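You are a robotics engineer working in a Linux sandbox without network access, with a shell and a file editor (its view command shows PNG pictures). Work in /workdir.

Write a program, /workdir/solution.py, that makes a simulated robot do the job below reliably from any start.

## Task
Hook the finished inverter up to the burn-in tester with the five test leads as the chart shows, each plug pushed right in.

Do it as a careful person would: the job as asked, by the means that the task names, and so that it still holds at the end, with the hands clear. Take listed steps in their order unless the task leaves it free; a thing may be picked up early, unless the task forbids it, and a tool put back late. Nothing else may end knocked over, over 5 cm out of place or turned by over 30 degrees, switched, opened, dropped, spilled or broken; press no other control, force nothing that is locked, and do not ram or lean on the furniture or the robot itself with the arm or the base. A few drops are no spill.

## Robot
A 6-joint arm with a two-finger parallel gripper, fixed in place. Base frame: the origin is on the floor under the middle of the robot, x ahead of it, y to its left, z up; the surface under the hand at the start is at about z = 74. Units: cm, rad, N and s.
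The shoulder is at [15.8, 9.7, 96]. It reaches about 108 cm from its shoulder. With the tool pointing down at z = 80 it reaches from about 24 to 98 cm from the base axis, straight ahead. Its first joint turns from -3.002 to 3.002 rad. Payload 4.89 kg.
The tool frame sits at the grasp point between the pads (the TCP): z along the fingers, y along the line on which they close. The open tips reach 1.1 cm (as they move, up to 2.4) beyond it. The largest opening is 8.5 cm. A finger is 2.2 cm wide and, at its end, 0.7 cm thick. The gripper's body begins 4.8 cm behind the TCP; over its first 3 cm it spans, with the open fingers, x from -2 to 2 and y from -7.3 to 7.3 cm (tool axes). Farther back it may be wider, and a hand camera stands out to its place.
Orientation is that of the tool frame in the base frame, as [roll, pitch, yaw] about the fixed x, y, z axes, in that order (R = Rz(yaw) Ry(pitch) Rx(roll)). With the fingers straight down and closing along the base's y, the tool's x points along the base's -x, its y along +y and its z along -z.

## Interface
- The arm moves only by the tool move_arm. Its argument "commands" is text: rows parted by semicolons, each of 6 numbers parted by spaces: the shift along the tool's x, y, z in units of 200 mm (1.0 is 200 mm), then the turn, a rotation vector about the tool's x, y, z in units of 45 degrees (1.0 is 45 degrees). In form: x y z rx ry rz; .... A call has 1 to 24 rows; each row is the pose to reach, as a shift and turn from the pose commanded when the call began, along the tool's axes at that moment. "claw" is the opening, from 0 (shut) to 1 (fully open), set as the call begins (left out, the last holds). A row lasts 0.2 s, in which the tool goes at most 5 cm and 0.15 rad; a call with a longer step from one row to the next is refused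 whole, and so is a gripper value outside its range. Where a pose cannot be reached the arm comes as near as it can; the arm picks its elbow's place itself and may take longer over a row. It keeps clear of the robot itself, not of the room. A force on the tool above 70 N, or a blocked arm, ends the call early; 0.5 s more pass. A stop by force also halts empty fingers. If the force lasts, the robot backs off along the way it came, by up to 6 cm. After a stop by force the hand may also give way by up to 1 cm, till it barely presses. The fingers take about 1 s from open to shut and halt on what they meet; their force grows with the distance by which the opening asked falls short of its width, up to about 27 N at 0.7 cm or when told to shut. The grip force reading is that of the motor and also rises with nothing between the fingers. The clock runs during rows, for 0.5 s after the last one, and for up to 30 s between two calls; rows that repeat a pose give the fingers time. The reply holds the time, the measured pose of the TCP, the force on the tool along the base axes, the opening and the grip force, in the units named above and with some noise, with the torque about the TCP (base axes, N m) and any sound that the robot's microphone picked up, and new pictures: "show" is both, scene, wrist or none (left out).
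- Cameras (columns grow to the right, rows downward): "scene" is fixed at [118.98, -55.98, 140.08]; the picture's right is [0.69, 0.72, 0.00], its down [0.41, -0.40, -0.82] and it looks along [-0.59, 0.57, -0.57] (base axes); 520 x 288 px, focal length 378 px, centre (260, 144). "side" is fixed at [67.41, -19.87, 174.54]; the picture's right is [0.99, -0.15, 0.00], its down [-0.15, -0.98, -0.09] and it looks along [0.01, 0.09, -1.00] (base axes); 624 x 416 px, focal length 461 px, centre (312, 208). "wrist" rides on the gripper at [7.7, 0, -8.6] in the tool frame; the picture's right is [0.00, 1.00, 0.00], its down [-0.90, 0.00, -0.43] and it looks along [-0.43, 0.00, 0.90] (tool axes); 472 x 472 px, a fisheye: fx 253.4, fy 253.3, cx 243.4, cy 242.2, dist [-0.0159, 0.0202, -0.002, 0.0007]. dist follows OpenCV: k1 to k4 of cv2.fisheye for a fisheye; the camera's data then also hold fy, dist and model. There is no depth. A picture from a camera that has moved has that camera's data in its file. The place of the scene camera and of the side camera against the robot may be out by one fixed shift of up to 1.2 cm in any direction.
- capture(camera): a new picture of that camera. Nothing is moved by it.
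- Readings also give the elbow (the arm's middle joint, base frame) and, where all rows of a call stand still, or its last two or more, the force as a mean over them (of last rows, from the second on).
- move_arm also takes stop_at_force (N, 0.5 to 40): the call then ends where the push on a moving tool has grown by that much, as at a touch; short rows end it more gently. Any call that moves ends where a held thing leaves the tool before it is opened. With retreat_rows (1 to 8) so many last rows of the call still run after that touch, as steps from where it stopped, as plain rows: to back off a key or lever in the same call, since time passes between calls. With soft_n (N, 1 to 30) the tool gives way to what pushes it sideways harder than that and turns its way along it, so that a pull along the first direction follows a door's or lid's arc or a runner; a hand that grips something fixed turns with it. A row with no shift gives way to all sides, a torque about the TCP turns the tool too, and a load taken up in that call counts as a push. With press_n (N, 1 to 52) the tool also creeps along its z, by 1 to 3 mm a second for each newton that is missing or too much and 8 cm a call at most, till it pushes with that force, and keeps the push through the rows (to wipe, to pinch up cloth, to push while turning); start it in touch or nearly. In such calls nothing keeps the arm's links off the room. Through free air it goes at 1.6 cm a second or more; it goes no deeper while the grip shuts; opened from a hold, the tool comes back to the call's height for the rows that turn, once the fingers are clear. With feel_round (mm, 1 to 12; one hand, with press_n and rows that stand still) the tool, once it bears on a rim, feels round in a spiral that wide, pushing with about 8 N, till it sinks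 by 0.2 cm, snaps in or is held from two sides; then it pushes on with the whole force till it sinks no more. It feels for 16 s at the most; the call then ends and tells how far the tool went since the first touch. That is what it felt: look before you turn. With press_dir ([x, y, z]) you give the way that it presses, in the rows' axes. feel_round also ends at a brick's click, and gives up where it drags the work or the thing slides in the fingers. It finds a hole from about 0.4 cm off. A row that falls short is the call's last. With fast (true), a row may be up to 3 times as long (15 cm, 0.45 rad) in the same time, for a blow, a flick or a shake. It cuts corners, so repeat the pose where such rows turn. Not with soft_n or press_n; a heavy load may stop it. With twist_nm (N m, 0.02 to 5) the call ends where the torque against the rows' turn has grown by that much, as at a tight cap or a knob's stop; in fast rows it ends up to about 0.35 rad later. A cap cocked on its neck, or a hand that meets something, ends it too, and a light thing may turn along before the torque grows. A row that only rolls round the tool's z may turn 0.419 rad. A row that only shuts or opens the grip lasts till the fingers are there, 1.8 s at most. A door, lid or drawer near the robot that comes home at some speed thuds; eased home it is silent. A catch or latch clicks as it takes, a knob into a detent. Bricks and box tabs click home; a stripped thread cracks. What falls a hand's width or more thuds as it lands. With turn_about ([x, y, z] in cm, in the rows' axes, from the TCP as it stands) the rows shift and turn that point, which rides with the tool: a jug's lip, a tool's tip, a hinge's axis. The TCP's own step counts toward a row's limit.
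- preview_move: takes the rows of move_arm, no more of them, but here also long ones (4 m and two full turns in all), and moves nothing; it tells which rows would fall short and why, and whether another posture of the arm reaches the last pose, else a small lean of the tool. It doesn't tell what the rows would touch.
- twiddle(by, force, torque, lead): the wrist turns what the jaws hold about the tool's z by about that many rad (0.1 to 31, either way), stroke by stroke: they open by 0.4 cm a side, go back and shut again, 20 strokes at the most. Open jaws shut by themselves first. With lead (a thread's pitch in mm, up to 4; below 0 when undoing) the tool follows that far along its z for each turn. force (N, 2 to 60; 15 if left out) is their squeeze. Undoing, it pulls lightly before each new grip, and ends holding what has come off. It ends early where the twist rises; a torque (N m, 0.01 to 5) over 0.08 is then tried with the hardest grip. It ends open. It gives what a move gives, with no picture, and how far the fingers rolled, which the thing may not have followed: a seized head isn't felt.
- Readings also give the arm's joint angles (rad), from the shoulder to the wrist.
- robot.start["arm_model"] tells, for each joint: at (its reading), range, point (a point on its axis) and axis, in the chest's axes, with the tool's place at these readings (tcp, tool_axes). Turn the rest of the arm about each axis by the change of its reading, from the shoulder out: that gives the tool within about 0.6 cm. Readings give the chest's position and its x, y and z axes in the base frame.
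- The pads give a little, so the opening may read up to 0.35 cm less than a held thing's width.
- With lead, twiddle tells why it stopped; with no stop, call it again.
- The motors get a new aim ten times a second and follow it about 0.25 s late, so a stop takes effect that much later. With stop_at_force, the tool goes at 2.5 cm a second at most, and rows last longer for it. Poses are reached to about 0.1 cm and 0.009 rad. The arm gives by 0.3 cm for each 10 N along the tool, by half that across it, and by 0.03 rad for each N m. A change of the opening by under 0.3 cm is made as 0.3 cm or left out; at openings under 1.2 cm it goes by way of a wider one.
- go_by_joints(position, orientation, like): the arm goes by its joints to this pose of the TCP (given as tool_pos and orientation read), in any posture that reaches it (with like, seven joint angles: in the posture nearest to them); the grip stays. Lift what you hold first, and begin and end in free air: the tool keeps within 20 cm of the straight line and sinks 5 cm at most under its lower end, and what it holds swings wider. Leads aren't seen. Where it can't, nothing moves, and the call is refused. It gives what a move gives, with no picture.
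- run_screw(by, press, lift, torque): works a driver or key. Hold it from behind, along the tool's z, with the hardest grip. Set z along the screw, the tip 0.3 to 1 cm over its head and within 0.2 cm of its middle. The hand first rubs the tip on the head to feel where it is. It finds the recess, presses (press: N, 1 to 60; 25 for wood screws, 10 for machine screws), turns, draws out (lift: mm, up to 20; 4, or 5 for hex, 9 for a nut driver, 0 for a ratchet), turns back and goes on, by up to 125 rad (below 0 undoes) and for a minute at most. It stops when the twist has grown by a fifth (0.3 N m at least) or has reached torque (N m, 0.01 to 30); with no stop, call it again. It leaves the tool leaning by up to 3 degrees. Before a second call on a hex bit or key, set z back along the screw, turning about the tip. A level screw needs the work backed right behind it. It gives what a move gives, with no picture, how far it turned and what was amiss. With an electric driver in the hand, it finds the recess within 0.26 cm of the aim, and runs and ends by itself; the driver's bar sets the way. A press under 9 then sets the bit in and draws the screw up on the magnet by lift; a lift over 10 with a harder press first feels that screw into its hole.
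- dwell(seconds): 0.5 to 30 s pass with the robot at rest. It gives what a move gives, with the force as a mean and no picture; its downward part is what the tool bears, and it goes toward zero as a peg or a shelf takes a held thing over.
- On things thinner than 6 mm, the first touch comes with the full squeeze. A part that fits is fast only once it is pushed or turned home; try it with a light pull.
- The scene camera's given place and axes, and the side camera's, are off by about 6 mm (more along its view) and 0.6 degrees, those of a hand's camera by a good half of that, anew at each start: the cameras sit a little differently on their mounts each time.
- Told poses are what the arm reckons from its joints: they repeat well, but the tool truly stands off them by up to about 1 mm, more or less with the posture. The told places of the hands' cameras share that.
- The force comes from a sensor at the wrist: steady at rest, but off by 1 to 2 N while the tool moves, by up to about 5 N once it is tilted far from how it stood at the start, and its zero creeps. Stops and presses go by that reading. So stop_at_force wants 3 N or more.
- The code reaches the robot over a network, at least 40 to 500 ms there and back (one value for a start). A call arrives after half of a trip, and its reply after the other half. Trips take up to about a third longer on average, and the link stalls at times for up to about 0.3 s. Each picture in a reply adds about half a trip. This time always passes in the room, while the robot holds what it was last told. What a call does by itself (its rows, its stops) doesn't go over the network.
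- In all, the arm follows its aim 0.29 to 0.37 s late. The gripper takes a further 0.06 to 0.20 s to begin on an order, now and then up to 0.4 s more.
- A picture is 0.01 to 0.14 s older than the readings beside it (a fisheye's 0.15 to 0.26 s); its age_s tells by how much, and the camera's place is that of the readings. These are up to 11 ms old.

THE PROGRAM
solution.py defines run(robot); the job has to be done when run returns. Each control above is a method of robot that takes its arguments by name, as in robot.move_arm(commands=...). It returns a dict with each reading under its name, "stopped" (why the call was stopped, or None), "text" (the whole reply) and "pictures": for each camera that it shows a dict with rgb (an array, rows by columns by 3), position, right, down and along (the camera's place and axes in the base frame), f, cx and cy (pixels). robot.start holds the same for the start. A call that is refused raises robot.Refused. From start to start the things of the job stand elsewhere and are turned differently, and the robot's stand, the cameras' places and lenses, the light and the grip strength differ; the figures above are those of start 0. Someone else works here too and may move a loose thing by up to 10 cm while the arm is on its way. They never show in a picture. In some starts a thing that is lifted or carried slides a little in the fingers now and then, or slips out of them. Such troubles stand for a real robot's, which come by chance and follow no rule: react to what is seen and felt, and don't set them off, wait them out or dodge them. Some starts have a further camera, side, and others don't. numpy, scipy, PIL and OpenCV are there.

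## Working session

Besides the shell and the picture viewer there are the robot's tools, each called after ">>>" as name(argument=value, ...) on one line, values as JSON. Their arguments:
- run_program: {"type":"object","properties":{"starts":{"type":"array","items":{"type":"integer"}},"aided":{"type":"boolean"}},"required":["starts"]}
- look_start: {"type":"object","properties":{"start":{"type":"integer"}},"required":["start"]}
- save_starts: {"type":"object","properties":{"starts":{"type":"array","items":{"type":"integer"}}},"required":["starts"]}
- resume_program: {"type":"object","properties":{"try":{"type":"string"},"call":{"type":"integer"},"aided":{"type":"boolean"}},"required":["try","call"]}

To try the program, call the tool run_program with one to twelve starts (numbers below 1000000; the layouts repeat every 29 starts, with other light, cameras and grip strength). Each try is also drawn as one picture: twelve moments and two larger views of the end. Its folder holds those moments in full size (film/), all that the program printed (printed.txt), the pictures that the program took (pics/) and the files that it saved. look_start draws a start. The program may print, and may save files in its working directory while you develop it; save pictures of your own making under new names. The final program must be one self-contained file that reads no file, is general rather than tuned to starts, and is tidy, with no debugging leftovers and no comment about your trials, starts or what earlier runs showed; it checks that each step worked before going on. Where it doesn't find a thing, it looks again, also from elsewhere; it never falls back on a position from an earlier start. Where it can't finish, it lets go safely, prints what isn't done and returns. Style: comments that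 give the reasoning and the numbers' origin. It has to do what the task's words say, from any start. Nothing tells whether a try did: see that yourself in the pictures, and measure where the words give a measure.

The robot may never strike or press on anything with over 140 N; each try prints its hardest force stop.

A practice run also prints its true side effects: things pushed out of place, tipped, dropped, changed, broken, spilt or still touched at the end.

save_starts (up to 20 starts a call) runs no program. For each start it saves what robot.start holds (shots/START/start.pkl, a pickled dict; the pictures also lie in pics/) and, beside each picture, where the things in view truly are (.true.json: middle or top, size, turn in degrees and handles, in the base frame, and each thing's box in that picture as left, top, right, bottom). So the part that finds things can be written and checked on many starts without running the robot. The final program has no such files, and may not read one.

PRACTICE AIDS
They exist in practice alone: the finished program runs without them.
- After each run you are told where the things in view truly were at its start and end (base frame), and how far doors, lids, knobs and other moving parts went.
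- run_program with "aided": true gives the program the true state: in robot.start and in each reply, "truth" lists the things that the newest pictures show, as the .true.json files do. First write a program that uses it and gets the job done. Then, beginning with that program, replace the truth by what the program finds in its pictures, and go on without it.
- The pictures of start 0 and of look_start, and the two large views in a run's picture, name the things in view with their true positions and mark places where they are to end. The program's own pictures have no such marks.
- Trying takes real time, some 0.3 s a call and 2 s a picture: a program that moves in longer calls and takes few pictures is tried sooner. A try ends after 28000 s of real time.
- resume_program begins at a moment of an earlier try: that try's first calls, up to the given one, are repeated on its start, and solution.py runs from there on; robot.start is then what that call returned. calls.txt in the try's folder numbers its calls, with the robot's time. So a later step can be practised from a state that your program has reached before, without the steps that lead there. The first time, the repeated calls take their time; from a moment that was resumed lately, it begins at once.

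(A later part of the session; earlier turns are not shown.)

>>> run_program(starts=[452,453,454,455,456,457,458,459,460,461,462,463])

```text
start 452: the program ran to its end; ended at 330 s after 167 calls; force stops 0; side effects: none; picture: runs/053_start452/film.png
truly, at the start (base frame, cm): red test lead middle [79.0, -14.7, 75.1]; red plug middle [58.5, -14.8, 76.9], turned 0.0 degrees; red plug middle [99.5, -14.8, 76.9], turned 180.0 degrees; black test lead middle [79.0, -11.9, 75.0]; black plug middle [55.9, -12.1, 76.9], turned 0.0 degrees; black plug middle [102.1, -12.1, 76.9], turned 180.0 degrees; brown test lead middle [79.0, -9.3, 75.1]; brown plug middle [58.5, -9.4, 76.9], turned 0.0 degrees; brown plug middle [99.5, -9.4, 76.9], turned 180.0 degrees; blue test lead middle [79.0, -6.5, 75.0]; blue plug middle [55.9, -6.7, 76.9], turned 0.0 degrees; blue plug middle [102.1, -6.7, 76.9], turned -180.0 degrees; green test lead middle [79.0, -3.9, 75.1]; green plug middle [58.5, -4.0, 76.9], turned 0.0 degrees; green plug middle [99.5, -4.0, 76.9], turned 180.0 degrees; finished inverter middle [65.5, 6.6, 76.6], turned 0.0 degrees
truly, at the end (base frame, cm): red test lead middle [70.9, -1.1, 77.5]; red plug middle [57.9, 3.6, 79.9], turned -70.0 degrees; red plug middle [84.5, 9.8, 80.0], turned -145.0 degrees; black test lead middle [77.5, -2.5, 77.6]; black plug middle [62.1, 3.6, 80.0], turned -57.0 degrees; black plug middle [89.8, 9.8, 79.9], turned -144.0 degrees; brown test lead middle [80.8, -4.0, 76.9]; brown plug middle [66.3, 3.6, 79.9], turned -68.0 degrees; brown plug middle [95.2, 3.6, 79.9], turned -108.0 degrees; blue test lead middle [76.4, -5.9, 76.7]; blue plug middle [70.5, 3.6, 79.9], turned -72.0 degrees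; blue plug middle [89.8, 3.6, 79.9], turned -107.0 degrees; green test lead middle [79.3, -5.0, 76.4]; green plug middle [74.7, 3.6, 79.9], turned -73.0 degrees; green plug middle [84.5, 3.6, 79.9], turned -107.0 degrees; burn-in tester middle [92.5, 6.6, 76.6], turned 0.0 degrees
All five leads are plugged in.

start 453: the program ran to its end; ended at 398 s after 194 calls; force stops 0; side effects: none; picture: runs/053_start453/film.png
truly, at the start (base frame, cm): red test lead middle [74.0, -4.7, 75.1]; red plug middle [53.5, -4.8, 76.9], turned 0.0 degrees; red plug middle [94.5, -4.8, 76.9], turned 180.0 degrees; black test lead middle [74.0, -1.9, 75.0]; black plug middle [50.9, -2.1, 76.9], turned 0.0 degrees; black plug middle [97.1, -2.1, 76.9], turned 180.0 degrees; brown test lead middle [74.0, 0.7, 75.1]; brown plug middle [53.5, 0.6, 76.9], turned 0.0 degrees; brown plug middle [94.5, 0.6, 76.9], turned 180.0 degrees; blue test lead middle [74.0, 3.5, 75.0]; blue plug middle [50.9, 3.3, 76.9], turned 0.0 degrees; blue plug middle [97.1, 3.3, 76.9], turned -180.0 degrees; green test lead middle [74.0, 6.1, 75.1]; green plug middle [53.5, 6.0, 76.9], turned 0.0 degrees; green plug middle [94.5, 6.0, 76.9], turned 180.0 degrees; finished inverter middle [60.5, 16.6, 76.6], turned 0.0 degrees
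truly, at the end (base frame, cm): red test lead middle [65.9, 8.9, 77.5]; red plug middle [52.9, 13.6, 79.9], turned -71.0 degrees; red plug middle [79.5, 19.8, 79.9], turned -145.0 degrees; black test lead middle [72.8, 7.7, 77.5]; black plug middle [57.1, 13.6, 79.9], turned -56.0 degrees; black plug middle [84.8, 19.8, 79.9], turned -142.0 degrees; brown test lead middle [75.6, 6.0, 76.8]; brown plug middle [61.3, 13.6, 79.9], turned -68.0 degrees; brown plug middle [90.2, 13.6, 79.9], turned -116.0 degrees; blue test lead middle [72.6, 3.2, 76.8]; blue plug middle [65.5, 13.6, 79.9], turned -74.0 degrees; blue plug middle [84.8, 13.6, 80.0], turned -108.0 degrees; green test lead middle [74.3, 5.0, 76.4]; green plug middle [69.7, 13.6, 79.9], turned -74.0 degrees; green plug middle [79.5, 13.6, 79.9], turned -106.0 degrees; burn-in tester middle [87.5, 16.6, 76.6], turned 0.0 degrees
All five leads are plugged in.

start 454: the program ran to its end; ended at 388 s after 166 calls; force stops 0; side effects: none; picture: runs/053_start454/film.png
truly, at the start (base frame, cm): red test lead middle [74.0, -9.7, 75.1]; red plug middle [53.5, -9.8, 76.9], turned 0.0 degrees; red plug middle [94.5, -9.8, 76.9], turned 180.0 degrees; black test lead middle [74.0, -7.0, 75.0]; black plug middle [50.9, -7.1, 76.9], turned 0.0 degrees; black plug middle [97.1, -7.1, 76.9], turned 180.0 degrees; brown test lead middle [74.0, -4.3, 75.1]; brown plug middle [53.5, -4.4, 76.9], turned 0.0 degrees; brown plug middle [94.5, -4.4, 76.9], turned 180.0 degrees; blue test lead middle [74.0, -1.6, 75.0]; blue plug middle [50.9, -1.7, 76.9], turned 0.0 degrees; blue plug middle [97.1, -1.7, 76.9], turned 180.0 degrees; green test lead middle [74.0, 1.1, 75.1]; green plug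 middle [53.5, 1.0, 76.9], turned 0.0 degrees; green plug middle [94.5, 1.0, 76.9], turned 180.0 degrees; door lever middle [13.9, 42.2, 102.1], turned to -0.0 degrees (shut 0.0, open 40.0)
truly, at the end (base frame, cm): red test lead middle [65.8, 3.9, 77.5]; red plug middle [52.9, 8.6, 79.9], turned -73.0 degrees; red plug middle [79.5, 14.8, 79.9], turned -145.0 degrees; black test lead middle [72.6, 2.4, 77.6]; black plug middle [57.1, 8.6, 79.9], turned -57.0 degrees; black plug middle [84.8, 14.8, 79.9], turned -142.0 degrees; brown test lead middle [75.8, 0.9, 76.9]; brown plug middle [61.3, 8.6, 79.9], turned -69.0 degrees; brown plug middle [90.2, 8.6, 79.9], turned -109.0 degrees; blue test lead middle [71.4, -1.0, 76.7]; blue plug middle [65.5, 8.6, 79.9], turned -73.0 degrees; blue plug middle [84.8, 8.6, 79.9], turned -106.0 degrees; green test lead middle [74.3, -0.1, 76.4]; green plug middle [69.7, 8.6, 79.9], turned -73.0 degrees; green plug middle [79.5, 8.6, 79.9], turned -108.0 degrees; burn-in tester middle [87.5, 11.6, 76.6], turned 0.0 degrees
truly, parts that move: door lever turns from 0 (shut) to 40 (open) degrees: -0 at the start, -0 to -0 on the way, -0 at the end
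All five leads are plugged in.

start 455: the program ran to its end; ended at 404 s after 170 calls; force stops 0; side effects: none; picture: runs/053_start455/film.png
truly, at the start (base frame, cm): red test lead middle [69.0, -9.7, 75.1]; red plug middle [48.5, -9.8, 76.9], turned 0.0 degrees; red plug middle [89.5, -9.8, 76.9], turned 180.0 degrees; black test lead middle [69.0, -6.9, 75.0]; black plug middle [45.9, -7.1, 76.9], turned 0.0 degrees; black plug middle [92.1, -7.1, 76.9], turned 180.0 degrees; brown test lead middle [69.0, -4.3, 75.1]; brown plug middle [48.5, -4.4, 76.9], turned 0.0 degrees; brown plug middle [89.5, -4.4, 76.9], turned 180.0 degrees; blue test lead middle [69.0, -1.5, 75.0]; blue plug middle [45.9, -1.7, 76.9], turned 0.0 degrees; blue plug middle [92.1, -1.7, 76.9], turned -180.0 degrees; green test lead middle [69.0, 1.1, 75.1]; green plug middle [48.5, 1.0, 76.9], turned 0.0 degrees; green plug middle [89.5, 1.0, 76.9], turned 180.0 degrees; light switch rocker middle [45.0, 38.4, 119.3], turned to 7.0 degrees (shut -7.0, open 7.0)
truly, at the end (base frame, cm): red test lead middle [60.9, 3.9, 77.4]; red plug middle [47.9, 8.6, 79.9], turned -70.0 degrees; red plug middle [74.5, 14.8, 79.9], turned -146.0 degrees; black test lead middle [67.5, 2.7, 77.6]; black plug middle [52.1, 8.6, 79.9], turned -55.0 degrees; black plug middle [79.8, 14.8, 79.9], turned -149.0 degrees; brown test lead middle [70.6, 1.0, 76.8]; brown plug middle [56.3, 8.6, 79.9], turned -69.0 degrees; brown plug middle [85.2, 8.6, 79.9], turned -115.0 degrees; blue test lead middle [66.3, -1.0, 76.7]; blue plug middle [60.5, 8.6, 79.9], turned -73.0 degrees; blue plug middle [79.8, 8.6, 79.9], turned -110.0 degrees; green test lead middle [69.3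, 0.1, 76.4]; green plug middle [64.7, 8.6, 79.9], turned -75.0 degrees; green plug middle [74.5, 8.6, 79.9], turned -107.0 degrees; burn-in tester middle [82.5, 11.6, 76.6], turned 0.0 degrees
truly, parts that move: light switch rocker turns from -7 (shut) to 7 (open) degrees: 7 at the start, 7 to 7 on the way, 7 at the end
All five leads are plugged in.

start 456: the program ran to its end; ended at 345 s after 167 calls; force stops 0; side effects: none; picture: runs/053_start456/film.png
truly, at the start (base frame, cm): red test lead middle [79.0, -9.7, 75.1]; red plug middle [58.5, -9.8, 76.9], turned 0.0 degrees; red plug middle [99.5, -9.8, 76.9], turned 180.0 degrees; black test lead middle [79.0, -6.9, 75.0]; black plug middle [55.9, -7.1, 76.9], turned 0.0 degrees; black plug middle [102.1, -7.1, 76.9], turned 180.0 degrees; brown test lead middle [79.0, -4.3, 75.1]; brown plug middle [58.5, -4.4, 76.9], turned 0.0 degrees; brown plug middle [99.5, -4.4, 76.9], turned 180.0 degrees; blue test lead middle [79.0, -1.5, 75.0]; blue plug middle [55.9, -1.7, 76.9], turned 0.0 degrees; blue plug middle [102.1, -1.7, 76.9], turned -180.0 degrees; green test lead middle [79.0, 1.1, 75.1]; green plug middle [58.5, 1.0, 76.9], turned 0.0 degrees; green plug middle [99.5, 1.0, 76.9], turned 180.0 degrees; finished inverter middle [65.5, 11.6, 76.6], turned 0.0 degrees
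truly, at the end (base frame, cm): red test lead middle [70.8, 3.9, 77.5]; red plug middle [57.9, 8.6, 79.9], turned -73.0 degrees; red plug middle [84.5, 14.8, 79.9], turned -144.0 degrees; black test lead middle [77.6, 2.5, 77.6]; black plug middle [62.1, 8.6, 79.9], turned -57.0 degrees; black plug middle [89.8, 14.8, 79.9], turned -143.0 degrees; brown test lead middle [80.8, 0.9, 77.0]; brown plug middle [66.3, 8.6, 79.9], turned -69.0 degrees; brown plug middle [95.2, 8.6, 79.9], turned -109.0 degrees; blue test lead middle [76.4, -1.0, 76.7]; blue plug middle [70.5, 8.6, 79.9], turned -74.0 degrees; blue plug middle [89.8, 8.6, 79.9], turned -106.0 degrees; green test lead middle [79.3, -0.2, 76.4]; green plug middle [74.7, 8.6, 79.9], turned -74.0 degrees; green plug middle [84.5, 8.6, 79.9], turned -107.0 degrees; burn-in tester middle [92.5, 11.6, 76.6], turned 0.0 degrees
truly, parts that move: door lever turns from 0 (shut) to 40 (open) degrees: -0 at the start, -0 to -0 on the way, -0 at the end
All five leads are plugged in.

start 457: the program ran to its end; ended at 388 s after 182 calls; force stops 0; side effects: none; picture: runs/053_start457/film.png
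truly, at the start (base frame, cm): red test lead middle [74.0, 0.3, 75.1]; red plug middle [53.5, 0.2, 76.9], turned 0.0 degrees; red plug middle [94.5, 0.2, 76.9], turned 180.0 degrees; black test lead middle [74.0, 3.1, 75.0]; black plug middle [50.9, 2.9, 76.9], turned 0.0 degrees; black plug middle [97.1, 2.9, 76.9], turned 180.0 degrees; brown test lead middle [74.0, 5.7, 75.1]; brown plug middle [53.5, 5.6, 76.9], turned 0.0 degrees; brown plug middle [94.5, 5.6, 76.9], turned 180.0 degrees; blue test lead middle [74.0, 8.5, 75.0]; blue plug middle [50.9, 8.3, 76.9], turned 0.0 degrees; blue plug middle [97.1, 8.3, 76.9], turned -180.0 degrees; green test lead middle [74.0, 11.1, 75.1]; green plug middle [53.5, 11.0, 76.9], turned 0.0 degrees; green plug middle [94.5, 11.0, 76.9], turned 180.0 degrees; light switch rocker middle [50.0, 48.4, 119.3], turned to 7.0 degrees (shut -7.0, open 7.0)
truly, at the end (base frame, cm): red test lead middle [65.8, 13.9, 77.5]; red plug middle [52.9, 18.6, 79.9], turned -72.0 degrees; red plug middle [79.5, 24.8, 79.9], turned -145.0 degrees; black test lead middle [72.7, 12.6, 77.5]; black plug middle [57.1, 18.6, 79.9], turned -58.0 degrees; black plug middle [84.8, 24.8, 79.9], turned -141.0 degrees; brown test lead middle [75.6, 11.0, 76.9]; brown plug middle [61.3, 18.6, 79.9], turned -69.0 degrees; brown plug middle [90.2, 18.6, 79.9], turned -112.0 degrees; blue test lead middle [72.3, 8.3, 76.8]; blue plug middle [65.5, 18.6, 79.9], turned -76.0 degrees; blue plug middle [84.8, 18.6, 79.9], turned -106.0 degrees; green test lead middle [74.3, 9.9, 76.4]; green plug middle [69.7, 18.6, 79.9], turned -75.0 degrees; green plug middle [79.5, 18.6, 79.9], turned -106.0 degrees; burn-in tester middle [87.5, 21.6, 76.6],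 turned 0.0 degrees
truly, parts that move: light switch rocker turns from -7 (shut) to 7 (open) degrees: 7 at the start, 7 to 7 on the way, 7 at the end
All five leads are plugged in.

start 458: the program ran to its end; ended at 359 s after 166 calls; force stops 0; side effects: none; picture: runs/053_start458/film.png
truly, at the start (base frame, cm): red test lead middle [79.0, -14.7, 75.1]; red plug middle [58.5, -14.8, 76.9], turned 0.0 degrees; red plug middle [99.5, -14.8, 76.9], turned 180.0 degrees; black test lead middle [79.0, -11.9, 75.0]; black plug middle [55.9, -12.1, 76.9], turned 0.0 degrees; black plug middle [102.1, -12.1, 76.9], turned 180.0 degrees; brown test lead middle [79.0, -9.3, 75.1]; brown plug middle [58.5, -9.4, 76.9], turned 0.0 degrees; brown plug middle [99.5, -9.4, 76.9], turned 180.0 degrees; blue test lead middle [79.0, -6.5, 75.0]; blue plug middle [55.9, -6.7, 76.9], turned 0.0 degrees; blue plug middle [102.1, -6.7, 76.9], turned -180.0 degrees; green test lead middle [79.0, -3.9, 75.1]; green plug middle [58.5, -4.0, 76.9], turned 0.0 degrees; green plug middle [99.5, -4.0, 76.9], turned 180.0 degrees
truly, at the end (base frame, cm): red test lead middle [70.9, -1.1, 77.5]; red plug middle [57.9, 3.6, 79.9], turned -71.0 degrees; red plug middle [84.5, 9.8, 79.9], turned -144.0 degrees; black test lead middle [77.8, -2.3, 77.6]; black plug middle [62.1, 3.6, 79.9], turned -57.0 degrees; black plug middle [89.8, 9.8, 79.9], turned -144.0 degrees; brown test lead middle [80.8, -4.0, 76.9]; brown plug middle [66.3, 3.6, 79.9], turned -69.0 degrees; brown plug middle [95.2, 3.6, 79.9], turned -109.0 degrees; blue test lead middle [77.6, -6.8, 76.8]; blue plug middle [70.5, 3.6, 79.9], turned -74.0 degrees; blue plug middle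 [89.8, 3.6, 79.9], turned -106.0 degrees; green test lead middle [79.3, -5.1, 76.4]; green plug middle [74.7, 3.6, 79.9], turned -75.0 degrees; green plug middle [84.5, 3.6, 79.9], turned -107.0 degrees; burn-in tester middle [92.5, 6.6, 76.6], turned 0.0 degrees
All five leads are plugged in.

start 459: the program ran to its end; ended at 354 s after 167 calls; force stops 0; side effects: none; picture: runs/053_start459/film.png
truly, at the start (base frame, cm): red test lead middle [74.0, -4.7, 75.1]; red plug middle [53.5, -4.8, 76.9], turned 0.0 degrees; red plug middle [94.5, -4.8, 76.9], turned 180.0 degrees; black test lead middle [74.0, -1.9, 75.0]; black plug middle [50.9, -2.1, 76.9], turned 0.0 degrees; black plug middle [97.1, -2.1, 76.9], turned 180.0 degrees; brown test lead middle [74.0, 0.7, 75.1]; brown plug middle [53.5, 0.6, 76.9], turned 0.0 degrees; brown plug middle [94.5, 0.6, 76.9], turned 180.0 degrees; blue test lead middle [74.0, 3.5, 75.0]; blue plug middle [50.9, 3.3, 76.9], turned 0.0 degrees; blue plug middle [97.1, 3.3, 76.9], turned -180.0 degrees; green test lead middle [74.0, 6.1, 75.1]; green plug middle [53.5, 6.0, 76.9], turned 0.0 degrees; green plug middle [94.5, 6.0, 76.9], turned 180.0 degrees; finished inverter middle [60.5, 16.6, 76.6], turned 0.0 degrees
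truly, at the end (base frame, cm): red test lead middle [65.8, 8.9, 77.5]; red plug middle [52.9, 13.6, 79.9], turned -73.0 degrees; red plug middle [79.5, 19.8, 79.9], turned -144.0 degrees; black test lead middle [72.6, 7.5, 77.6]; black plug middle [57.1, 13.6, 79.9], turned -55.0 degrees; black plug middle [84.8, 19.8, 79.9], turned -142.0 degrees; brown test lead middle [75.9, 6.0, 76.9]; brown plug middle [61.3, 13.6, 79.9], turned -68.0 degrees; brown plug middle [90.2, 13.6, 79.9], turned -106.0 degrees; blue test lead middle [71.5, 4.0, 76.7]; blue plug middle [65.5, 13.6, 79.9], turned -73.0 degrees; blue plug middle [84.8, 13.6, 79.9], turned -106.0 degrees; green test lead middle [74.3, 4.9, 76.4]; green plug middle [69.7, 13.6, 79.9], turned -73.0 degrees; green plug middle [79.5, 13.6, 79.9], turned -107.0 degrees; burn-in tester middle [87.5, 16.6, 76.6], turned 0.0 degrees
All five leads are plugged in.

start 460: the program ran to its end; ended at 366 s after 168 calls; force stops 0; side effects: none; picture: runs/053_start460/film.png
truly, at the start (base frame, cm): red test lead middle [79.0, -9.7, 75.1]; red plug middle [58.5, -9.8, 76.9], turned 0.0 degrees; red plug middle [99.5, -9.8, 76.9], turned 180.0 degrees; black test lead middle [79.0, -6.9, 75.0]; black plug middle [55.9, -7.1, 76.9], turned 0.0 degrees; black plug middle [102.1, -7.1, 76.9], turned 180.0 degrees; brown test lead middle [79.0, -4.3, 75.1]; brown plug middle [58.5, -4.4, 76.9], turned 0.0 degrees; brown plug middle [99.5, -4.4, 76.9], turned 180.0 degrees; blue test lead middle [79.0, -1.5, 75.0]; blue plug middle [55.9, -1.7, 76.9], turned 0.0 degrees; blue plug middle [102.1, -1.7, 76.9], turned -180.0 degrees; green test lead middle [79.0, 1.1, 75.1]; green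 plug middle [58.5, 1.0, 76.9], turned 0.0 degrees; green plug middle [99.5, 1.0, 76.9], turned 180.0 degrees
truly, at the end (base frame, cm): red test lead middle [70.8, 3.9, 77.5]; red plug middle [57.9, 8.6, 79.9], turned -73.0 degrees; red plug middle [84.5, 14.8, 79.9], turned -145.0 degrees; black test lead middle [77.8, 2.7, 77.6]; black plug middle [62.1, 8.6, 79.9], turned -57.0 degrees; black plug middle [89.8, 14.8, 79.9], turned -144.0 degrees; brown test lead middle [80.9, 1.0, 77.0]; brown plug middle [66.3, 8.6, 79.9], turned -69.0 degrees; brown plug middle [95.2, 8.6, 79.9], turned -107.0 degrees; blue test lead middle [77.5, -1.7, 76.8]; blue plug middle [70.5, 8.6, 79.9], turned -73.0 degrees; blue plug middle [89.8, 8.6, 79.9], turned -105.0 degrees; green test lead middle [79.3, -0.1, 76.4]; green plug middle [74.7, 8.6, 79.9], turned -73.0 degrees; green plug middle [84.5, 8.6, 79.9], turned -107.0 degrees; burn-in tester middle [92.5, 11.6, 76.6], turned 0.0 degrees
All five leads are plugged in.

start 461: the program ran to its end; ended at 417 s after 168 calls; force stops 0; side effects: none; picture: runs/053_start461/film.png
truly, at the start (base frame, cm): red test lead middle [74.0, 0.3, 75.1]; red plug middle [53.5, 0.2, 76.9], turned 0.0 degrees; red plug middle [94.5, 0.2, 76.9], turned 180.0 degrees; black test lead middle [74.0, 3.0, 75.0]; black plug middle [50.9, 2.9, 76.9], turned 0.0 degrees; black plug middle [97.1, 2.9, 76.9], turned 180.0 degrees; brown test lead middle [74.0, 5.7, 75.1]; brown plug middle [53.5, 5.6, 76.9], turned 0.0 degrees; brown plug middle [94.5, 5.6, 76.9], turned 180.0 degrees; blue test lead middle [74.0, 8.4, 75.0]; blue plug middle [50.9, 8.3, 76.9], turned 0.0 degrees; blue plug middle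 [97.1, 8.3, 76.9], turned 180.0 degrees; green test lead middle [74.0, 11.1, 75.1]; green plug middle [53.5, 11.0, 76.9], turned 0.0 degrees; green plug middle [94.5, 11.0, 76.9], turned 180.0 degrees; finished inverter middle [60.5, 21.6, 76.6], turned 0.0 degrees
truly, at the end (base frame, cm): red test lead middle [65.9, 13.9, 77.4]; red plug middle [52.9, 18.6, 79.9], turned -70.0 degrees; red plug middle [79.5, 24.8, 79.9], turned -145.0 degrees; black test lead middle [72.5, 12.5, 77.6]; black plug middle [57.1, 18.6, 79.9], turned -58.0 degrees; black plug middle [84.8, 24.8, 79.9], turned -144.0 degrees; brown test lead middle [75.6, 10.9, 76.9]; brown plug middle [61.3, 18.6, 79.9], turned -69.0 degrees; brown plug middle [90.2, 18.6, 79.9], turned -116.0 degrees; blue test lead middle [71.4, 9.0, 76.7]; blue plug middle [65.5, 18.6, 79.9], turned -74.0 degrees; blue plug middle [84.8, 18.6, 79.9], turned -108.0 degrees; green test lead middle [74.4, 9.9, 76.4]; green plug middle [69.7, 18.6, 79.9], turned -75.0 degrees; green plug middle [79.5, 18.6, 79.9], turned -107.0 degrees; burn-in tester middle [87.5, 21.6, 76.6], turned 0.0 degrees
All five leads are plugged in.

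start 462: the program ran to its end; ended at 371 s after 181 calls; force stops 0; side effects: none; picture: runs/053_start462/film.png
truly, at the start (base frame, cm): red test lead middle [79.0, -14.7, 75.1]; red plug middle [58.5, -14.8, 76.9], turned 0.0 degrees; red plug middle [99.5, -14.8, 76.9], turned 180.0 degrees; black test lead middle [79.0, -11.9, 75.0]; black plug middle [55.9, -12.1, 76.9], turned 0.0 degrees; black plug middle [102.1, -12.1, 76.9], turned 180.0 degrees; brown test lead middle [79.0, -9.3, 75.1]; brown plug middle [58.5, -9.4, 76.9], turned 0.0 degrees; brown plug middle [99.5, -9.4, 76.9], turned 180.0 degrees; blue test lead middle [79.0, -6.5, 75.0]; blue plug middle [55.9, -6.7, 76.9], turned 0.0 degrees; blue plug middle [102.1, -6.7, 76.9], turned -180.0 degrees; green test lead middle [79.0, -3.9, 75.1]; green plug middle [58.5, -4.0, 76.9], turned 0.0 degrees; green plug middle [99.5, -4.0, 76.9], turned 180.0 degrees
truly, at the end (base frame, cm): red test lead middle [70.8, -1.1, 77.5]; red plug middle [57.9, 3.6, 79.9], turned -72.0 degrees; red plug middle [84.5, 9.8, 79.9], turned -145.0 degrees; black test lead middle [77.6, -2.5, 77.6]; black plug middle [62.1, 3.6, 79.9], turned -56.0 degrees; black plug middle [89.8, 9.8, 79.9], turned -143.0 degrees; brown test lead middle [80.9, -4.0, 76.9]; brown plug middle [66.3, 3.6, 79.9], turned -68.0 degrees; brown plug middle [95.2, 3.6, 79.9], turned -108.0 degrees; blue test lead middle [76.4, -6.0, 76.7]; blue plug middle [70.5, 3.6, 79.9], turned -74.0 degrees; blue plug middle [89.8, 3.6, 79.9], turned -110.0 degrees; green test lead middle [79.4, -5.1, 76.4]; green plug middle [74.7, 3.6, 79.9], turned -74.0 degrees; green plug middle [84.5, 3.6, 79.9], turned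 -103.0 degrees; burn-in tester middle [92.5, 6.6, 76.6], turned 0.0 degrees
All five leads are plugged in.

start 463: the program ran to its end; ended at 813 s after 383 calls; force stops 0; side effects: none; picture: runs/053_start463/film.png
truly, at the start (base frame, cm): red test lead middle [74.0, -4.7, 75.1]; red plug middle [53.5, -4.8, 76.9], turned 0.0 degrees; red plug middle [94.5, -4.8, 76.9], turned 180.0 degrees; black test lead middle [74.0, -1.9, 75.0]; black plug middle [50.9, -2.1, 76.9], turned 0.0 degrees; black plug middle [97.1, -2.1, 76.9], turned 180.0 degrees; brown test lead middle [74.0, 0.7, 75.1]; brown plug middle [53.5, 0.6, 76.9], turned 0.0 degrees; brown plug middle [94.5, 0.6, 76.9], turned 180.0 degrees; blue test lead middle [74.0, 3.5, 75.0]; blue plug middle [50.9, 3.3, 76.9], turned 0.0 degrees; blue plug middle [97.1, 3.3, 76.9], turned -180.0 degrees; green test lead middle [74.0, 6.1, 75.1]; green plug middle [53.5, 6.0, 76.9], turned 0.0 degrees; green plug middle [94.5, 6.0, 76.9], turned 180.0 degrees; door lever middle [13.9, 47.2, 102.1], turned to -0.0 degrees (shut 0.0, open 40.0)
truly, at the end (base frame, cm): red test lead middle [65.9, 8.8, 77.5]; red plug middle [52.9, 13.6, 79.9], turned -71.0 degrees; red plug middle [79.5, 19.8, 79.9], turned -143.0 degrees; black test lead middle [72.9, 7.7, 77.6]; black plug middle [57.1, 13.6, 79.9], turned -56.0 degrees; black plug middle [84.8, 19.8, 79.9], turned -142.0 degrees; brown test lead middle [76.1, 6.0, 76.9]; brown plug middle [61.3, 13.6, 79.9], turned -66.0 degrees; brown plug middle [90.2, 13.6, 79.9], turned -106.0 degrees; blue test lead middle [72.0, 3.5, 76.7]; blue plug middle [65.5, 13.6, 79.9], turned -73.0 degrees; blue plug middle [84.8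, 13.6, 79.9], turned -110.0 degrees; green test lead middle [74.3, 4.9, 76.4]; green plug middle [69.7, 13.6, 79.9], turned -75.0 degrees; green plug middle [79.5, 13.6, 79.9], turned -106.0 degrees; burn-in tester middle [87.5, 16.6, 76.6], turned 0.0 degrees
truly, parts that move: door lever turns from 0 (shut) to 40 (open) degrees: -0 at the start, -0 to -0 on the way, -0 at the end; light switch rocker turns from -7 (shut) to 7 (open) degrees: 7 at the start, 7 to 7 on the way, 7 at the end
The brown lead's plug for the inverter: it is not in its rack.
The brown lead's plug for the inverter: what the fingers took was held fast or slipped away.
The brown lead's plug for the inverter: what the fingers took was held fast or slipped away.
The brown lead's plug for the inverter: what the fingers took was held fast or slipped away.
The brown lead's plug for the inverter: it was not found.
The brown lead's plug for the inverter: it was not found.
The brown lead's plug for the inverter: what the fingers took was held fast or slipped away.
The brown lead's plug for the inverter: it was not found.
Not done: brown lead's plug for the inverter, brown lead's plug for the tester.
```

```bash
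cd /workdir && md5sum solution.py dev/main.py dev/main_v9.py && wc -l solution.py && cat runs/053_start463/printed.txt && ls runs/053_start463 && ls runs/053_start463/pics | head -100
```

```text
0998f967f3f94bcabd7a7c0f0b79c95d  solution.py
0998f967f3f94bcabd7a7c0f0b79c95d  dev/main.py
0998f967f3f94bcabd7a7c0f0b79c95d  dev/main_v9.py
1294 solution.py
The brown lead's plug for the inverter: it is not in its rack.
The brown lead's plug for the inverter: what the fingers took was held fast or slipped away.
The brown lead's plug for the inverter: what the fingers took was held fast or slipped away.
The brown lead's plug for the inverter: what the fingers took was held fast or slipped away.
The brown lead's plug for the inverter: it was not found.
The brown lead's plug for the inverter: it was not found.
The brown lead's plug for the inverter: what the fingers took was held fast or slipped away.
The brown lead's plug for the inverter: it was not found.
Not done: brown lead's plug for the inverter, brown lead's plug for the tester.
calls.txt
film
film.png
pics
printed.txt
solution.py
000_scene.json
000_scene.png
000_side.json
000_side.png
000_wrist.json
000_wrist.png
001_scene.json
001_scene.png
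003_wrist.json
003_wrist.png
005_wrist.json
005_wrist.png
006_wrist.json
006_wrist.png
007_wrist.json
007_wrist.png
009_wrist.json
009_wrist.png
010_wrist.json
010_wrist.png
012_wrist.json
012_wrist.png
013_wrist.json
013_wrist.png
016_wrist.json
016_wrist.png
019_wrist.json
019_wrist.png
028_wrist.json
028_wrist.png
039_wrist.json
039_wrist.png
048_wrist.json
048_wrist.png
059_wrist.json
059_wrist.png
068_wrist.json
068_wrist.png
079_wrist.json
079_wrist.png
088_wrist.json
088_wrist.png
096_wrist.json
096_wrist.png
101_wrist.json
101_wrist.png
102_wrist.json
102_wrist.png
104_wrist.json
104_wrist.png
105_wrist.json
105_wrist.png
106_wrist.json
106_wrist.png
107_wrist.json
107_wrist.png
110_wrist.json
110_wrist.png
111_wrist.json
111_wrist.png
112_wrist.json
112_wrist.png
113_wrist.json
113_wrist.png
121_wrist.json
121_wrist.png
131_wrist.json
131_wrist.png
139_wrist.json
139_wrist.png
148_wrist.json
148_wrist.png
156_wrist.json
156_wrist.png
166_wrist.json
166_wrist.png
173_wrist.json
173_wrist.png
183_wrist.json
183_wrist.png
190_wrist.json
190_wrist.png
201_wrist.json
201_wrist.png
208_wrist.json
208_wrist.png
216_wrist.json
216_wrist.png
217_wrist.json
217_wrist.png
218_wrist.json
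218_wrist.png
219_wrist.json
219_wrist.png
220_wrist.json
220_wrist.png
222_wrist.json
222_wrist.png
224_wrist.json
224_wrist.png
```

```bash
cd /workdir && sed -n 1,420p solution.py
```

```text
"""Hooks the inverter up to the burn-in tester with the five test leads, as the chart shows.

The wrist camera surveys the bench and calibrates itself on the coloured socket rings. The names on
the chart are matched with the names printed at the sockets. Each plug is then drawn from its rack,
felt into its socket and pressed until it is heard to snap. A plug that slips away is searched for,
picked up and stood upright again. Lengths are in cm, angles in degrees.
"""
import contextlib
import functools
import itertools
import math
from collections import namedtuple
from operator import itemgetter

import cv2
import numpy as np
from scipy import ndimage
from scipy.optimize import least_squares
from scipy.spatial.transform import Rotation

# Sizes of the equipment, measured in calibrated pictures.
BENCH_Z = 74.0          # from the task; a first guess only, the survey triangulates the height
BOX_HEIGHT = 5.2        # inverter and tester
RING_R = 1.15           # coloured ring round a socket; the chart's dots are as large
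LABEL_OFFSET = 2.1      # a socket's name is printed this far in front of it
PLUG_R = 0.65
PLUG_BODY = 3.2
PLUG_PIN = 1.8
SLEEVE_AT = 2.3         # the cable's sleeve leaves the plug's side this far under its top
RACKED_TOP = 5.4        # top of a plug in its rack, over the bench
CHART_HEIGHT = 27.0
CHART_AT = (0, 16.5, 8)     # a point of the chart from the middle of the sockets: along their row, back and up

# The hand.
GRIP_AHEAD = 1.0        # the grip point, the middle of the shut pads, lies this far beyond the TCP
FINGERTIP = 1.4         # and the shut tips this far beyond the grip point (2.4 beyond the TCP)
FINGER_HALF = 1.1       # half a finger's width
GRIP_DEPTH = 1.2        # grip point under a plug's top: the tips then stay 0.6 over rack or panel
CLAW = 0.35             # a 3 cm opening takes a plug and still passes between its neighbours
LIGHT_PUSH = 14         # N; enough for a straight pin to sink, too little to wedge a slanting one
MOST_PULL = 10          # N on a stray lead, which may be caught; the boxes stay put under 14 N
MOST_LEAN = 66          # at a socket this still keeps the gripper's body over the plugs that are in
SHOULDER = (6, 0, 96)   # on the first joint's axis, by the arm's model
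ROW_SHIFT, ROW_TURN = 4.5, 0.14     # cm and rad a row, a little under move_arm's limits

HUES = {"red": 0.0, "brown": 22.0, "green": 130.0, "blue": 222.0}
HUE_WINDOWS = {"red": 8.0, "brown": 5.0, "green": 20.0, "blue": 20.0}   # the racks' wood is 11 from brown
COLOURS = [*HUES, "black"]
SURE = 0.18             # a stray plug's score when body and sleeve show by 0.6 and 0.4
MOST_TRIES = 9          # for each plug; laying a stray one aside and taking it again count as two
UP = np.array([0.0, 0.0, 1.0])
LEVEL = np.eye(3)

Ring = namedtuple("Ring", "place colour rim rgb")
Grip = namedtuple("Grip", "axes tip")   # for going in: the tool's axes, and from the grip point to the pin's tip
Way = namedtuple("Way", "drawbacks place axes")     # to take a stray plug; the gravest drawback comes first


class Pose(namedtuple("Pose", "top axis cable score")):
    """Of a plug: its top face, the ways toward its pin and along its cable, and how clearly it showed."""

    @property
    def middle(self):
        return self.top + PLUG_BODY / 2 * self.axis

    @property
    def tip(self):
        return self.top + (PLUG_BODY + PLUG_PIN) * self.axis

    def seen_from(self, place, axes):
        return Pose(*np.array([self.top - place, self.axis, self.cable]) @ axes, self.score)

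    @property
    def lean(self):
        """For a pose in the tool's axes: the hand's lean at which the plug is upright."""
        return math.degrees(math.atan2(self.axis[0], self.axis[2]))


class Setback(Exception):
    """A step did not work; the message says what was seen or felt."""


# ---------------------------------------------------------------- geometry

def unit(vectors):
    return np.asarray(vectors, float) / (np.linalg.norm(vectors, axis=-1, keepdims=True) + 1e-9)


def distance(a, b):
    return float(np.linalg.norm(np.subtract(a, b)))


def heading(vector):
    return math.degrees(math.atan2(vector[1], vector[0]))


def compass(degrees):
    return np.array([math.cos(math.radians(degrees)), math.sin(math.radians(degrees)), 0.0])


def wrap(degrees):
    return (degrees + 180) % 360 - 180


def turn(axis, degrees):
    return Rotation.from_rotvec(math.radians(degrees) * unit(axis)).as_matrix()


def spokes(count):
    return np.array([compass(360 * k / count) for k in range(count)])


def grid(centre, half_u, half_v, step, axes=LEVEL):
    """Points of a plane, laid out like a picture: axes[0] to the right, axes[1] upward."""
    u, v = np.meshgrid(np.arange(-half_u, half_u, step), np.arange(half_v, -half_v, -step))
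    return centre + u[..., None] * axes[0] + v[..., None] * axes[1]


def peaks(score, least, size):
    found = zip(*np.nonzero((score >= least) & (score == ndimage.maximum_filter(score, size))))
    return sorted(found, key=lambda at: -score[at])


def ramp(value, low, high):
    return np.clip((value - low) / (high - low), 0, 1)


def hand_axes(yaw, lean=0.0, toward=None):
    """Tool axes with the fingers down and the camera behind them, looking toward the heading `yaw`.

    The fingers lean by `lean` toward the heading `toward`, by default `yaw`.
    """
    hinge = np.cross(compass(yaw if toward is None else toward), UP)
    return turn(hinge, lean) @ turn(UP, yaw) @ np.diag([-1.0, 1.0, -1.0])


def overreach(place, axes):
    """By how much the arm is too short to come down on that pose from 8 cm up; the sizes are its model's.

    The wrist is 25.2 cm behind the grip point and 13.4 cm beside the arm's plane. In that plane a link of
    10 cm, square to the tool, joins it to the long links. Of their 81.7 cm, 0.7 are kept in hand.
    """
    wrist = place + 8 * UP - 25.2 * axes[:, 2] - SHOULDER
    outward = compass(heading(wrist) - math.degrees(math.asin(min(13.4 / np.hypot(*wrist[:2]), 1))))
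    link = 10 * unit([-axes[2, 2], axes[:, 2] @ outward])
    return max(distance([wrist @ outward, wrist[2]], link) - 81.0, 0)


def within_reach(place, axes):
    """Those tool axes, leaning away from the robot as far as the reach demands: 2.3 degrees for each cm."""
    return turn(np.cross(place, UP), 2.3 * overreach(place, axes)) @ axes


def wrist_roll(place, yaw):
    """Roughly the angle of the arm's last joint, which stops at 175; the arm's plane is 15 off the hand."""
    return wrap(yaw - heading(place) + 15)


def allowed_yaw(place, yaw):
    return yaw - wrist_roll(place, yaw) + np.clip(wrist_roll(place, yaw), -165, 165)


def crowding(points, place, axes):
    """How many of the points lie in the hand at that pose, opened to CLAW; the tips' last 0.3 cm may touch.

    The outline is that of body, linkage, knuckles and fingers; a bar across the body holds the camera.
    """
    x, y, z = ((points - place) @ axes).T
    stations = (-8.8, -5.8, -3.3, -2.7, 0.2, FINGERTIP - 0.3)
    gripper = ((np.abs(x) < np.interp(z, stations, (3.8, 2.0, 1.2, 1.2, 1.2, 1.2), right=0))
               & (np.abs(y) < np.interp(z, stations, (6.6, 6.0, 4.9, 3.0, 2.75, 2.3))))
    between_fingers = (np.abs(y) < 0.9) & (z > -3.3)
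    bar = (-6.7 < x) & (x < 9.3) & (np.abs(y) < 2.3) & (z < -9.3)
    return int(np.sum(gripper & ~between_fingers | bar))


# ---------------------------------------------------------------- pictures

class View:
    """A picture with its camera. `mount` corrects the told pose: a shift and a turn in camera axes."""

    def __init__(self, picture, mount):
        self.rgb = picture["rgb"].astype(np.float32)
        self.told_place = np.array(picture["position"], float)
        self.told_axes = Rotation.from_matrix([picture["right"], picture["down"], picture["along"]]).as_matrix()
        self.focal = np.array([picture["f"], picture.get("fy", picture["f"])])
        self.centre = np.array([picture["cx"], picture["cy"]])
        self.dist = picture.get("dist")
        self.mount = mount

    def without_gripper(self):
        """Blanks the wrist picture's dark corners and the wedge that the fingers fill (in rad off axis)."""
        rows, cols = np.indices(self.rgb.shape[:2])
        right, down = (cols - self.centre[0]) / self.focal[0], (rows - self.centre[1]) / self.focal[1]
        fingers = down > 0.055 + 0.5 * np.maximum(np.abs(right) - 0.22, 0)
        self.rgb[fingers | (np.hypot(right, down) > 1.1)] = np.nan
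        return self

    def pose(self, mount=None):
        mount = self.mount if mount is None else mount
        return (self.told_place + mount[:3] @ self.told_axes,
                Rotation.from_rotvec(mount[3:]).as_matrix() @ self.told_axes)

    def project(self, points, mount=None):
        place, axes = self.pose(mount)
        local = (points - place) @ axes.T
        off_axis = np.maximum(np.hypot(local[..., 0], local[..., 1]), 1e-9)
        if self.dist is None:
            radius = off_axis / np.maximum(local[..., 2], 1e-3)
        else:
            angle = np.minimum(np.arctan2(off_axis, local[..., 2]), 1.6)
            radius = angle * np.polyval([*self.dist[::-1], 1.0], angle ** 2)
        return local[..., :2] * (radius / off_axis)[..., None] * self.focal + self.centre

    def sample(self, points, image=None):
        """The colours (or `image`'s values) at a two-dimensional array of points; NaN out of sight."""
        pixels = self.project(points).astype(np.float32)
        return cv2.remap(self.rgb if image is None else image, pixels[..., 0], pixels[..., 1], cv2.INTER_LINEAR,
                         borderValue=(np.nan,) * 3)

    def shows(self, place, radius):
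        return bool(np.isfinite(self.sample(place + radius * spokes(8)[None])).all())


def hsv(rgb):
    """Hue in degrees, saturation from 0 to 1 and value from 0 to 255."""
    flat = np.nan_to_num(rgb).astype(np.float32).reshape(1, -1, 3)
    return np.moveaxis(cv2.cvtColor(flat, cv2.COLOR_RGB2HSV).reshape(np.shape(rgb)), -1, 0)


def name_colour(rgb):
    hue, saturation, _ = hsv(rgb)
    return "black" if saturation < 0.3 else min(HUES, key=lambda name: abs(wrap(hue - HUES[name])))


# ---------------------------------------------------------------- sockets

def fit_rim(view, centre, axes):
    """Fits a circle to the dark-to-light edge round `centre`; gives its middle and the share of rim on it."""
    ways = spokes(48)
    radii = RING_R + np.arange(-0.5, 0.51, 0.025)
    terms = np.c_[ways[:, :2], np.ones(len(ways))]      # shift in the plane, change of radius
    for _ in range(2):
        profiles = view.sample(centre + (ways @ axes)[:, None] * radii[:, None]).sum(-1)
        edge = np.nan_to_num(ndimage.gaussian_filter1d(profiles, 2.0, axis=1, order=1))[:, 4:-4]
        weight = np.clip(edge.max(1) / max(np.percentile(edge.max(1), 70), 1e-6), 0, 1)
        found = radii[4:-4][edge.argmax(1)] - RING_R
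        fit = np.zeros(3)
        for tolerance in (0.3, 0.2, 0.12, 0.08, 0.05, 0.05):    # a cable across the rim drops out by steps
            trusted = terms.T * weight / (1 + ((found - terms @ fit) / tolerance) ** 2) ** 2
            fit = np.linalg.solve(trusted @ terms + np.diag([0.1, 0.1, 2.0]), trusted @ found)
        centre = centre + fit[:2] @ axes[:2]
    return centre, float(np.mean((np.abs(found - terms @ fit) < 0.09) & (weight > 0.3)))


def find_rings(view, centre, half, least, axes=LEVEL):
    """Coloured discs on a light ground in a plane, with at least the share `least` of their rim in sight."""
    step = 0.15
    points = grid(centre, half, half, step, axes)
    light = np.log(view.sample(points).min(-1) + 8)

    def light_at(offset):
        warp = np.float32([[1, 0, -offset[0] / step], [0, 1, offset[1] / step]])
        return cv2.warpAffine(light, warp, light.shape[::-1], borderValue=np.nan)

    # Each spoke casts one vote at most, so that a few strong edges cannot pass for a disc.
    votes = [np.clip((light_at(way * (RING_R + 0.3)) - light_at(way * (RING_R - 0.3))) / 0.3, -1, 1)
             for way in spokes(16)]
    rings = []
    for at in peaks(cv2.GaussianBlur(np.nan_to_num(votes).mean(0), (0, 0), 1.0), least, 15):
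        place, rim = fit_rim(view, points[at], axes)
        band = view.sample(place + 0.75 * (spokes(24) @ axes)[None])[0]
        if rim >= least and np.isfinite(band).any():
            rgb = np.nanmedian(band, 0)
            rings.append(Ring(place, name_colour(rgb), rim, rgb))
    return rings


def follow_rings(views, centre):
    """For each ring that at least three views agree on, its sightings by the view's index.

    The chart's dots lie in another plane, so they land somewhere else in each view and drop out.
    """
    tracks = []
    for index, view in enumerate(views):
        for ring in find_rings(view, centre, 36, 0.85):
            near = [track for track in tracks if index not in track
                    and any(distance(ring.place, other.place) < 1.5 for other in track.values())]
            if near:
                near[0][index] = ring
            else:
                tracks.append({index: ring})
    return [track for track in tracks if len(track) >= 3]


def adjust(views, tracks):
    """Fits the rings' places and the camera's mount to all sightings; also gives the misfit in pixels."""
    seen = [[k for k, track in enumerate(tracks) if index in track] for index in range(len(views))]
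    pixels = [view.project(np.reshape([tracks[k][index].place for k in seen[index]], (-1, 3)))
              for index, view in enumerate(views)]
    first = np.array([next(iter(track.values())).place for track in tracks])

    def places(guess):
        return np.c_[guess[7:].reshape(-1, 2), np.full(len(tracks), guess[6])]

    def misses(guess):
        return np.concatenate([(view.project(places(guess)[ks], guess[:6]) - at).ravel()
                               for view, ks, at in zip(views, seen, pixels)])

    # Rims are good to 0.2 px; by the task's figures the mount is some 0.35 cm and 0.007 rad off.
    best = least_squares(lambda guess: np.r_[misses(guess) / 0.2, guess[:3] / 0.35, guess[3:6] / 0.007],
                         np.r_[views[0].mount, first[0, 2], first[:, :2].ravel()], loss="soft_l1", x_scale="jac").x
    return places(best), best[:6], np.percentile(np.abs(misses(best)), 90)


def calibrate(views, centre):
    """Finds the sockets and corrects the views' mount, whose told value is too rough for a 0.4 cm hole.

    The hand is turned differently in each view, so the rings agree only for the true mount.
    """
    for _ in range(2):      # the second round sees the rings through the corrected camera
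        tracks = follow_rings(views, centre)
        if len(tracks) < 2 * len(COLOURS):
            raise Setback(f"only {len(tracks)} sockets were seen")
        places, mount, misfit = adjust(views, tracks)
        centre = places.mean(0)
        for view in views:
            view.mount = mount
    # The first and last view show everything, so a box that was moved meanwhile is missing from one.
    if misfit > 1.0 or any(sum(index not in track for track in tracks) > 2 for index in (0, len(views) - 1)):
        raise Setback("the pictures of the sockets do not agree")
    colours = [np.median([ring.rgb for ring in track.values()], 0) for track in tracks]
    return [Ring(place, name_colour(rgb), 1.0, rgb) for place, rgb in zip(places, colours)]


class Box:
    """The inverter or the tester as a rigid pattern of rings, which someone may shift."""

    def __init__(self, name, rings):
        self.name = name
        self.places = np.array([ring.place for ring in rings])
        self.colours = [ring.colour for ring in rings]

    def laid_on(self, pairs):
        """The pattern, shifted and turned onto pairs of (its socket's index, ring seen)."""
        weights = np.array([ring.rim for _, ring in pairs]) ** 4
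        old, new = self.places[[k for k, _ in pairs]], np.array([ring.place for _, ring in pairs])
        old_middle, new_middle = weights @ old / weights.sum(), weights @ new / weights.sum()
        a, b = old - old_middle, new - new_middle
        angle = heading([weights @ np.sum(a * b, 1), weights @ np.cross(a, b)[:, 2]]) if len(pairs) > 1 else 0.0
        return (self.places - old_middle) @ turn(UP, angle).T + new_middle

    def follow(self, view):
        """Updates the box's place from a picture; gives the indices of the sockets that were seen."""
        rings = find_rings(view, self.places.mean(0), 24, 0.5)
        pairs = [(k, ring) for k, colour in enumerate(self.colours) for ring in rings if ring.colour == colour]

        def agreeing(places):
            return [(k, ring) for k, ring in pairs if distance(places[k], ring.place) < 0.5]

        best = agreeing(self.places)
        for (j, a), (k, b) in itertools.combinations(pairs, 2):
            if j != k and abs(distance(a.place, b.place) - distance(*self.places[[j, k]])) < 0.4:
                others = agreeing(self.laid_on([(j, a), (k, b)]))
                if len(others) > max(len(best), 2):     # any two rings fit somewhere; a move takes three
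                    best = others
        if best:
            self.places = self.laid_on(best)
        return [k for k, _ in best]


# ---------------------------------------------------------------- chart

def lettering(view, centre, half_u, half_v, axes):
    """The line of print in a patch, cut to its outline and scaled to one size for comparing.

    Blur makes a minus sign faint, so there is one version for each of two ink thresholds.
    """
    grey = view.sample(grid(centre, half_u, half_v, half_v / 30, axes)).mean(-1)
    if not np.isfinite(grey).all():
        return []
    ink = 1 - grey / (ndimage.grey_closing(grey, 30) + 1)       # closing over half the height leaves bare paper
    versions = []
    for share in (0.3, 0.45):
        blots, _ = ndimage.label(ink > max(share * np.percentile(ink, 99), 0.05))
        cut = np.r_[0, blots[0], blots[-1], blots[:, 0], blots[:, -1]]      # bits of rings or of other lines
        rows, cols = np.nonzero(~np.isin(blots, cut))
        if len(rows) > 40:
            line = ink[rows.min():rows.max() + 1, cols.min():cols.max() + 1]
            line = cv2.GaussianBlur(cv2.resize(line, (64, 20), interpolation=cv2.INTER_AREA), (0, 0), 1.5)
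            versions.append(unit((line - line.mean()).ravel()))
    return versions


def read_chart(view, centre, axes):
    """For each lead's colour, the print at the left (inverter) and right (tester) end of its bar."""
    entries = {}
    for a, b in itertools.permutations(find_rings(view, centre, 22, 0.6, axes), 2):
        span = (b.place - a.place) @ axes[0]
        if a.colour != b.colour or span < 6:
            continue
        paper = view.sample(a.place + 1.5 * (spokes(8) @ axes)[None]).min(-1).max()
        if not (view.sample(np.linspace(a.place, b.place, 20)[None]).min(-1) < 0.7 * paper).all():
            continue
        along = unit(b.place - a.place)
        frame = np.array([along, np.cross(axes[2], along), axes[2]])
        # The names begin just past the dots and are up to two thirds as long as the bar.
        entries[a.colour] = [lettering(view, dot.place + way * 0.48 * span * along, 0.38 * span, 0.12 * span, frame)
                             for dot, way in ((a, -1), (b, 1))]
    return entries


def named_socket(name, labels):
    """The key of the label that reads like `name`, or None if none clearly does.

    "24 V" correlates with itself by over 0.9 and with "12 V" by up to 0.8, so the bar is high
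    where a colour has more sockets than its lead needs.
    """
    scores = {key: max((a @ b for a in name for b in label), default=0.0) for key, label in labels.items()}
    second, best = ([0.0, 0.0] + sorted(scores.values()))[-2:]
```

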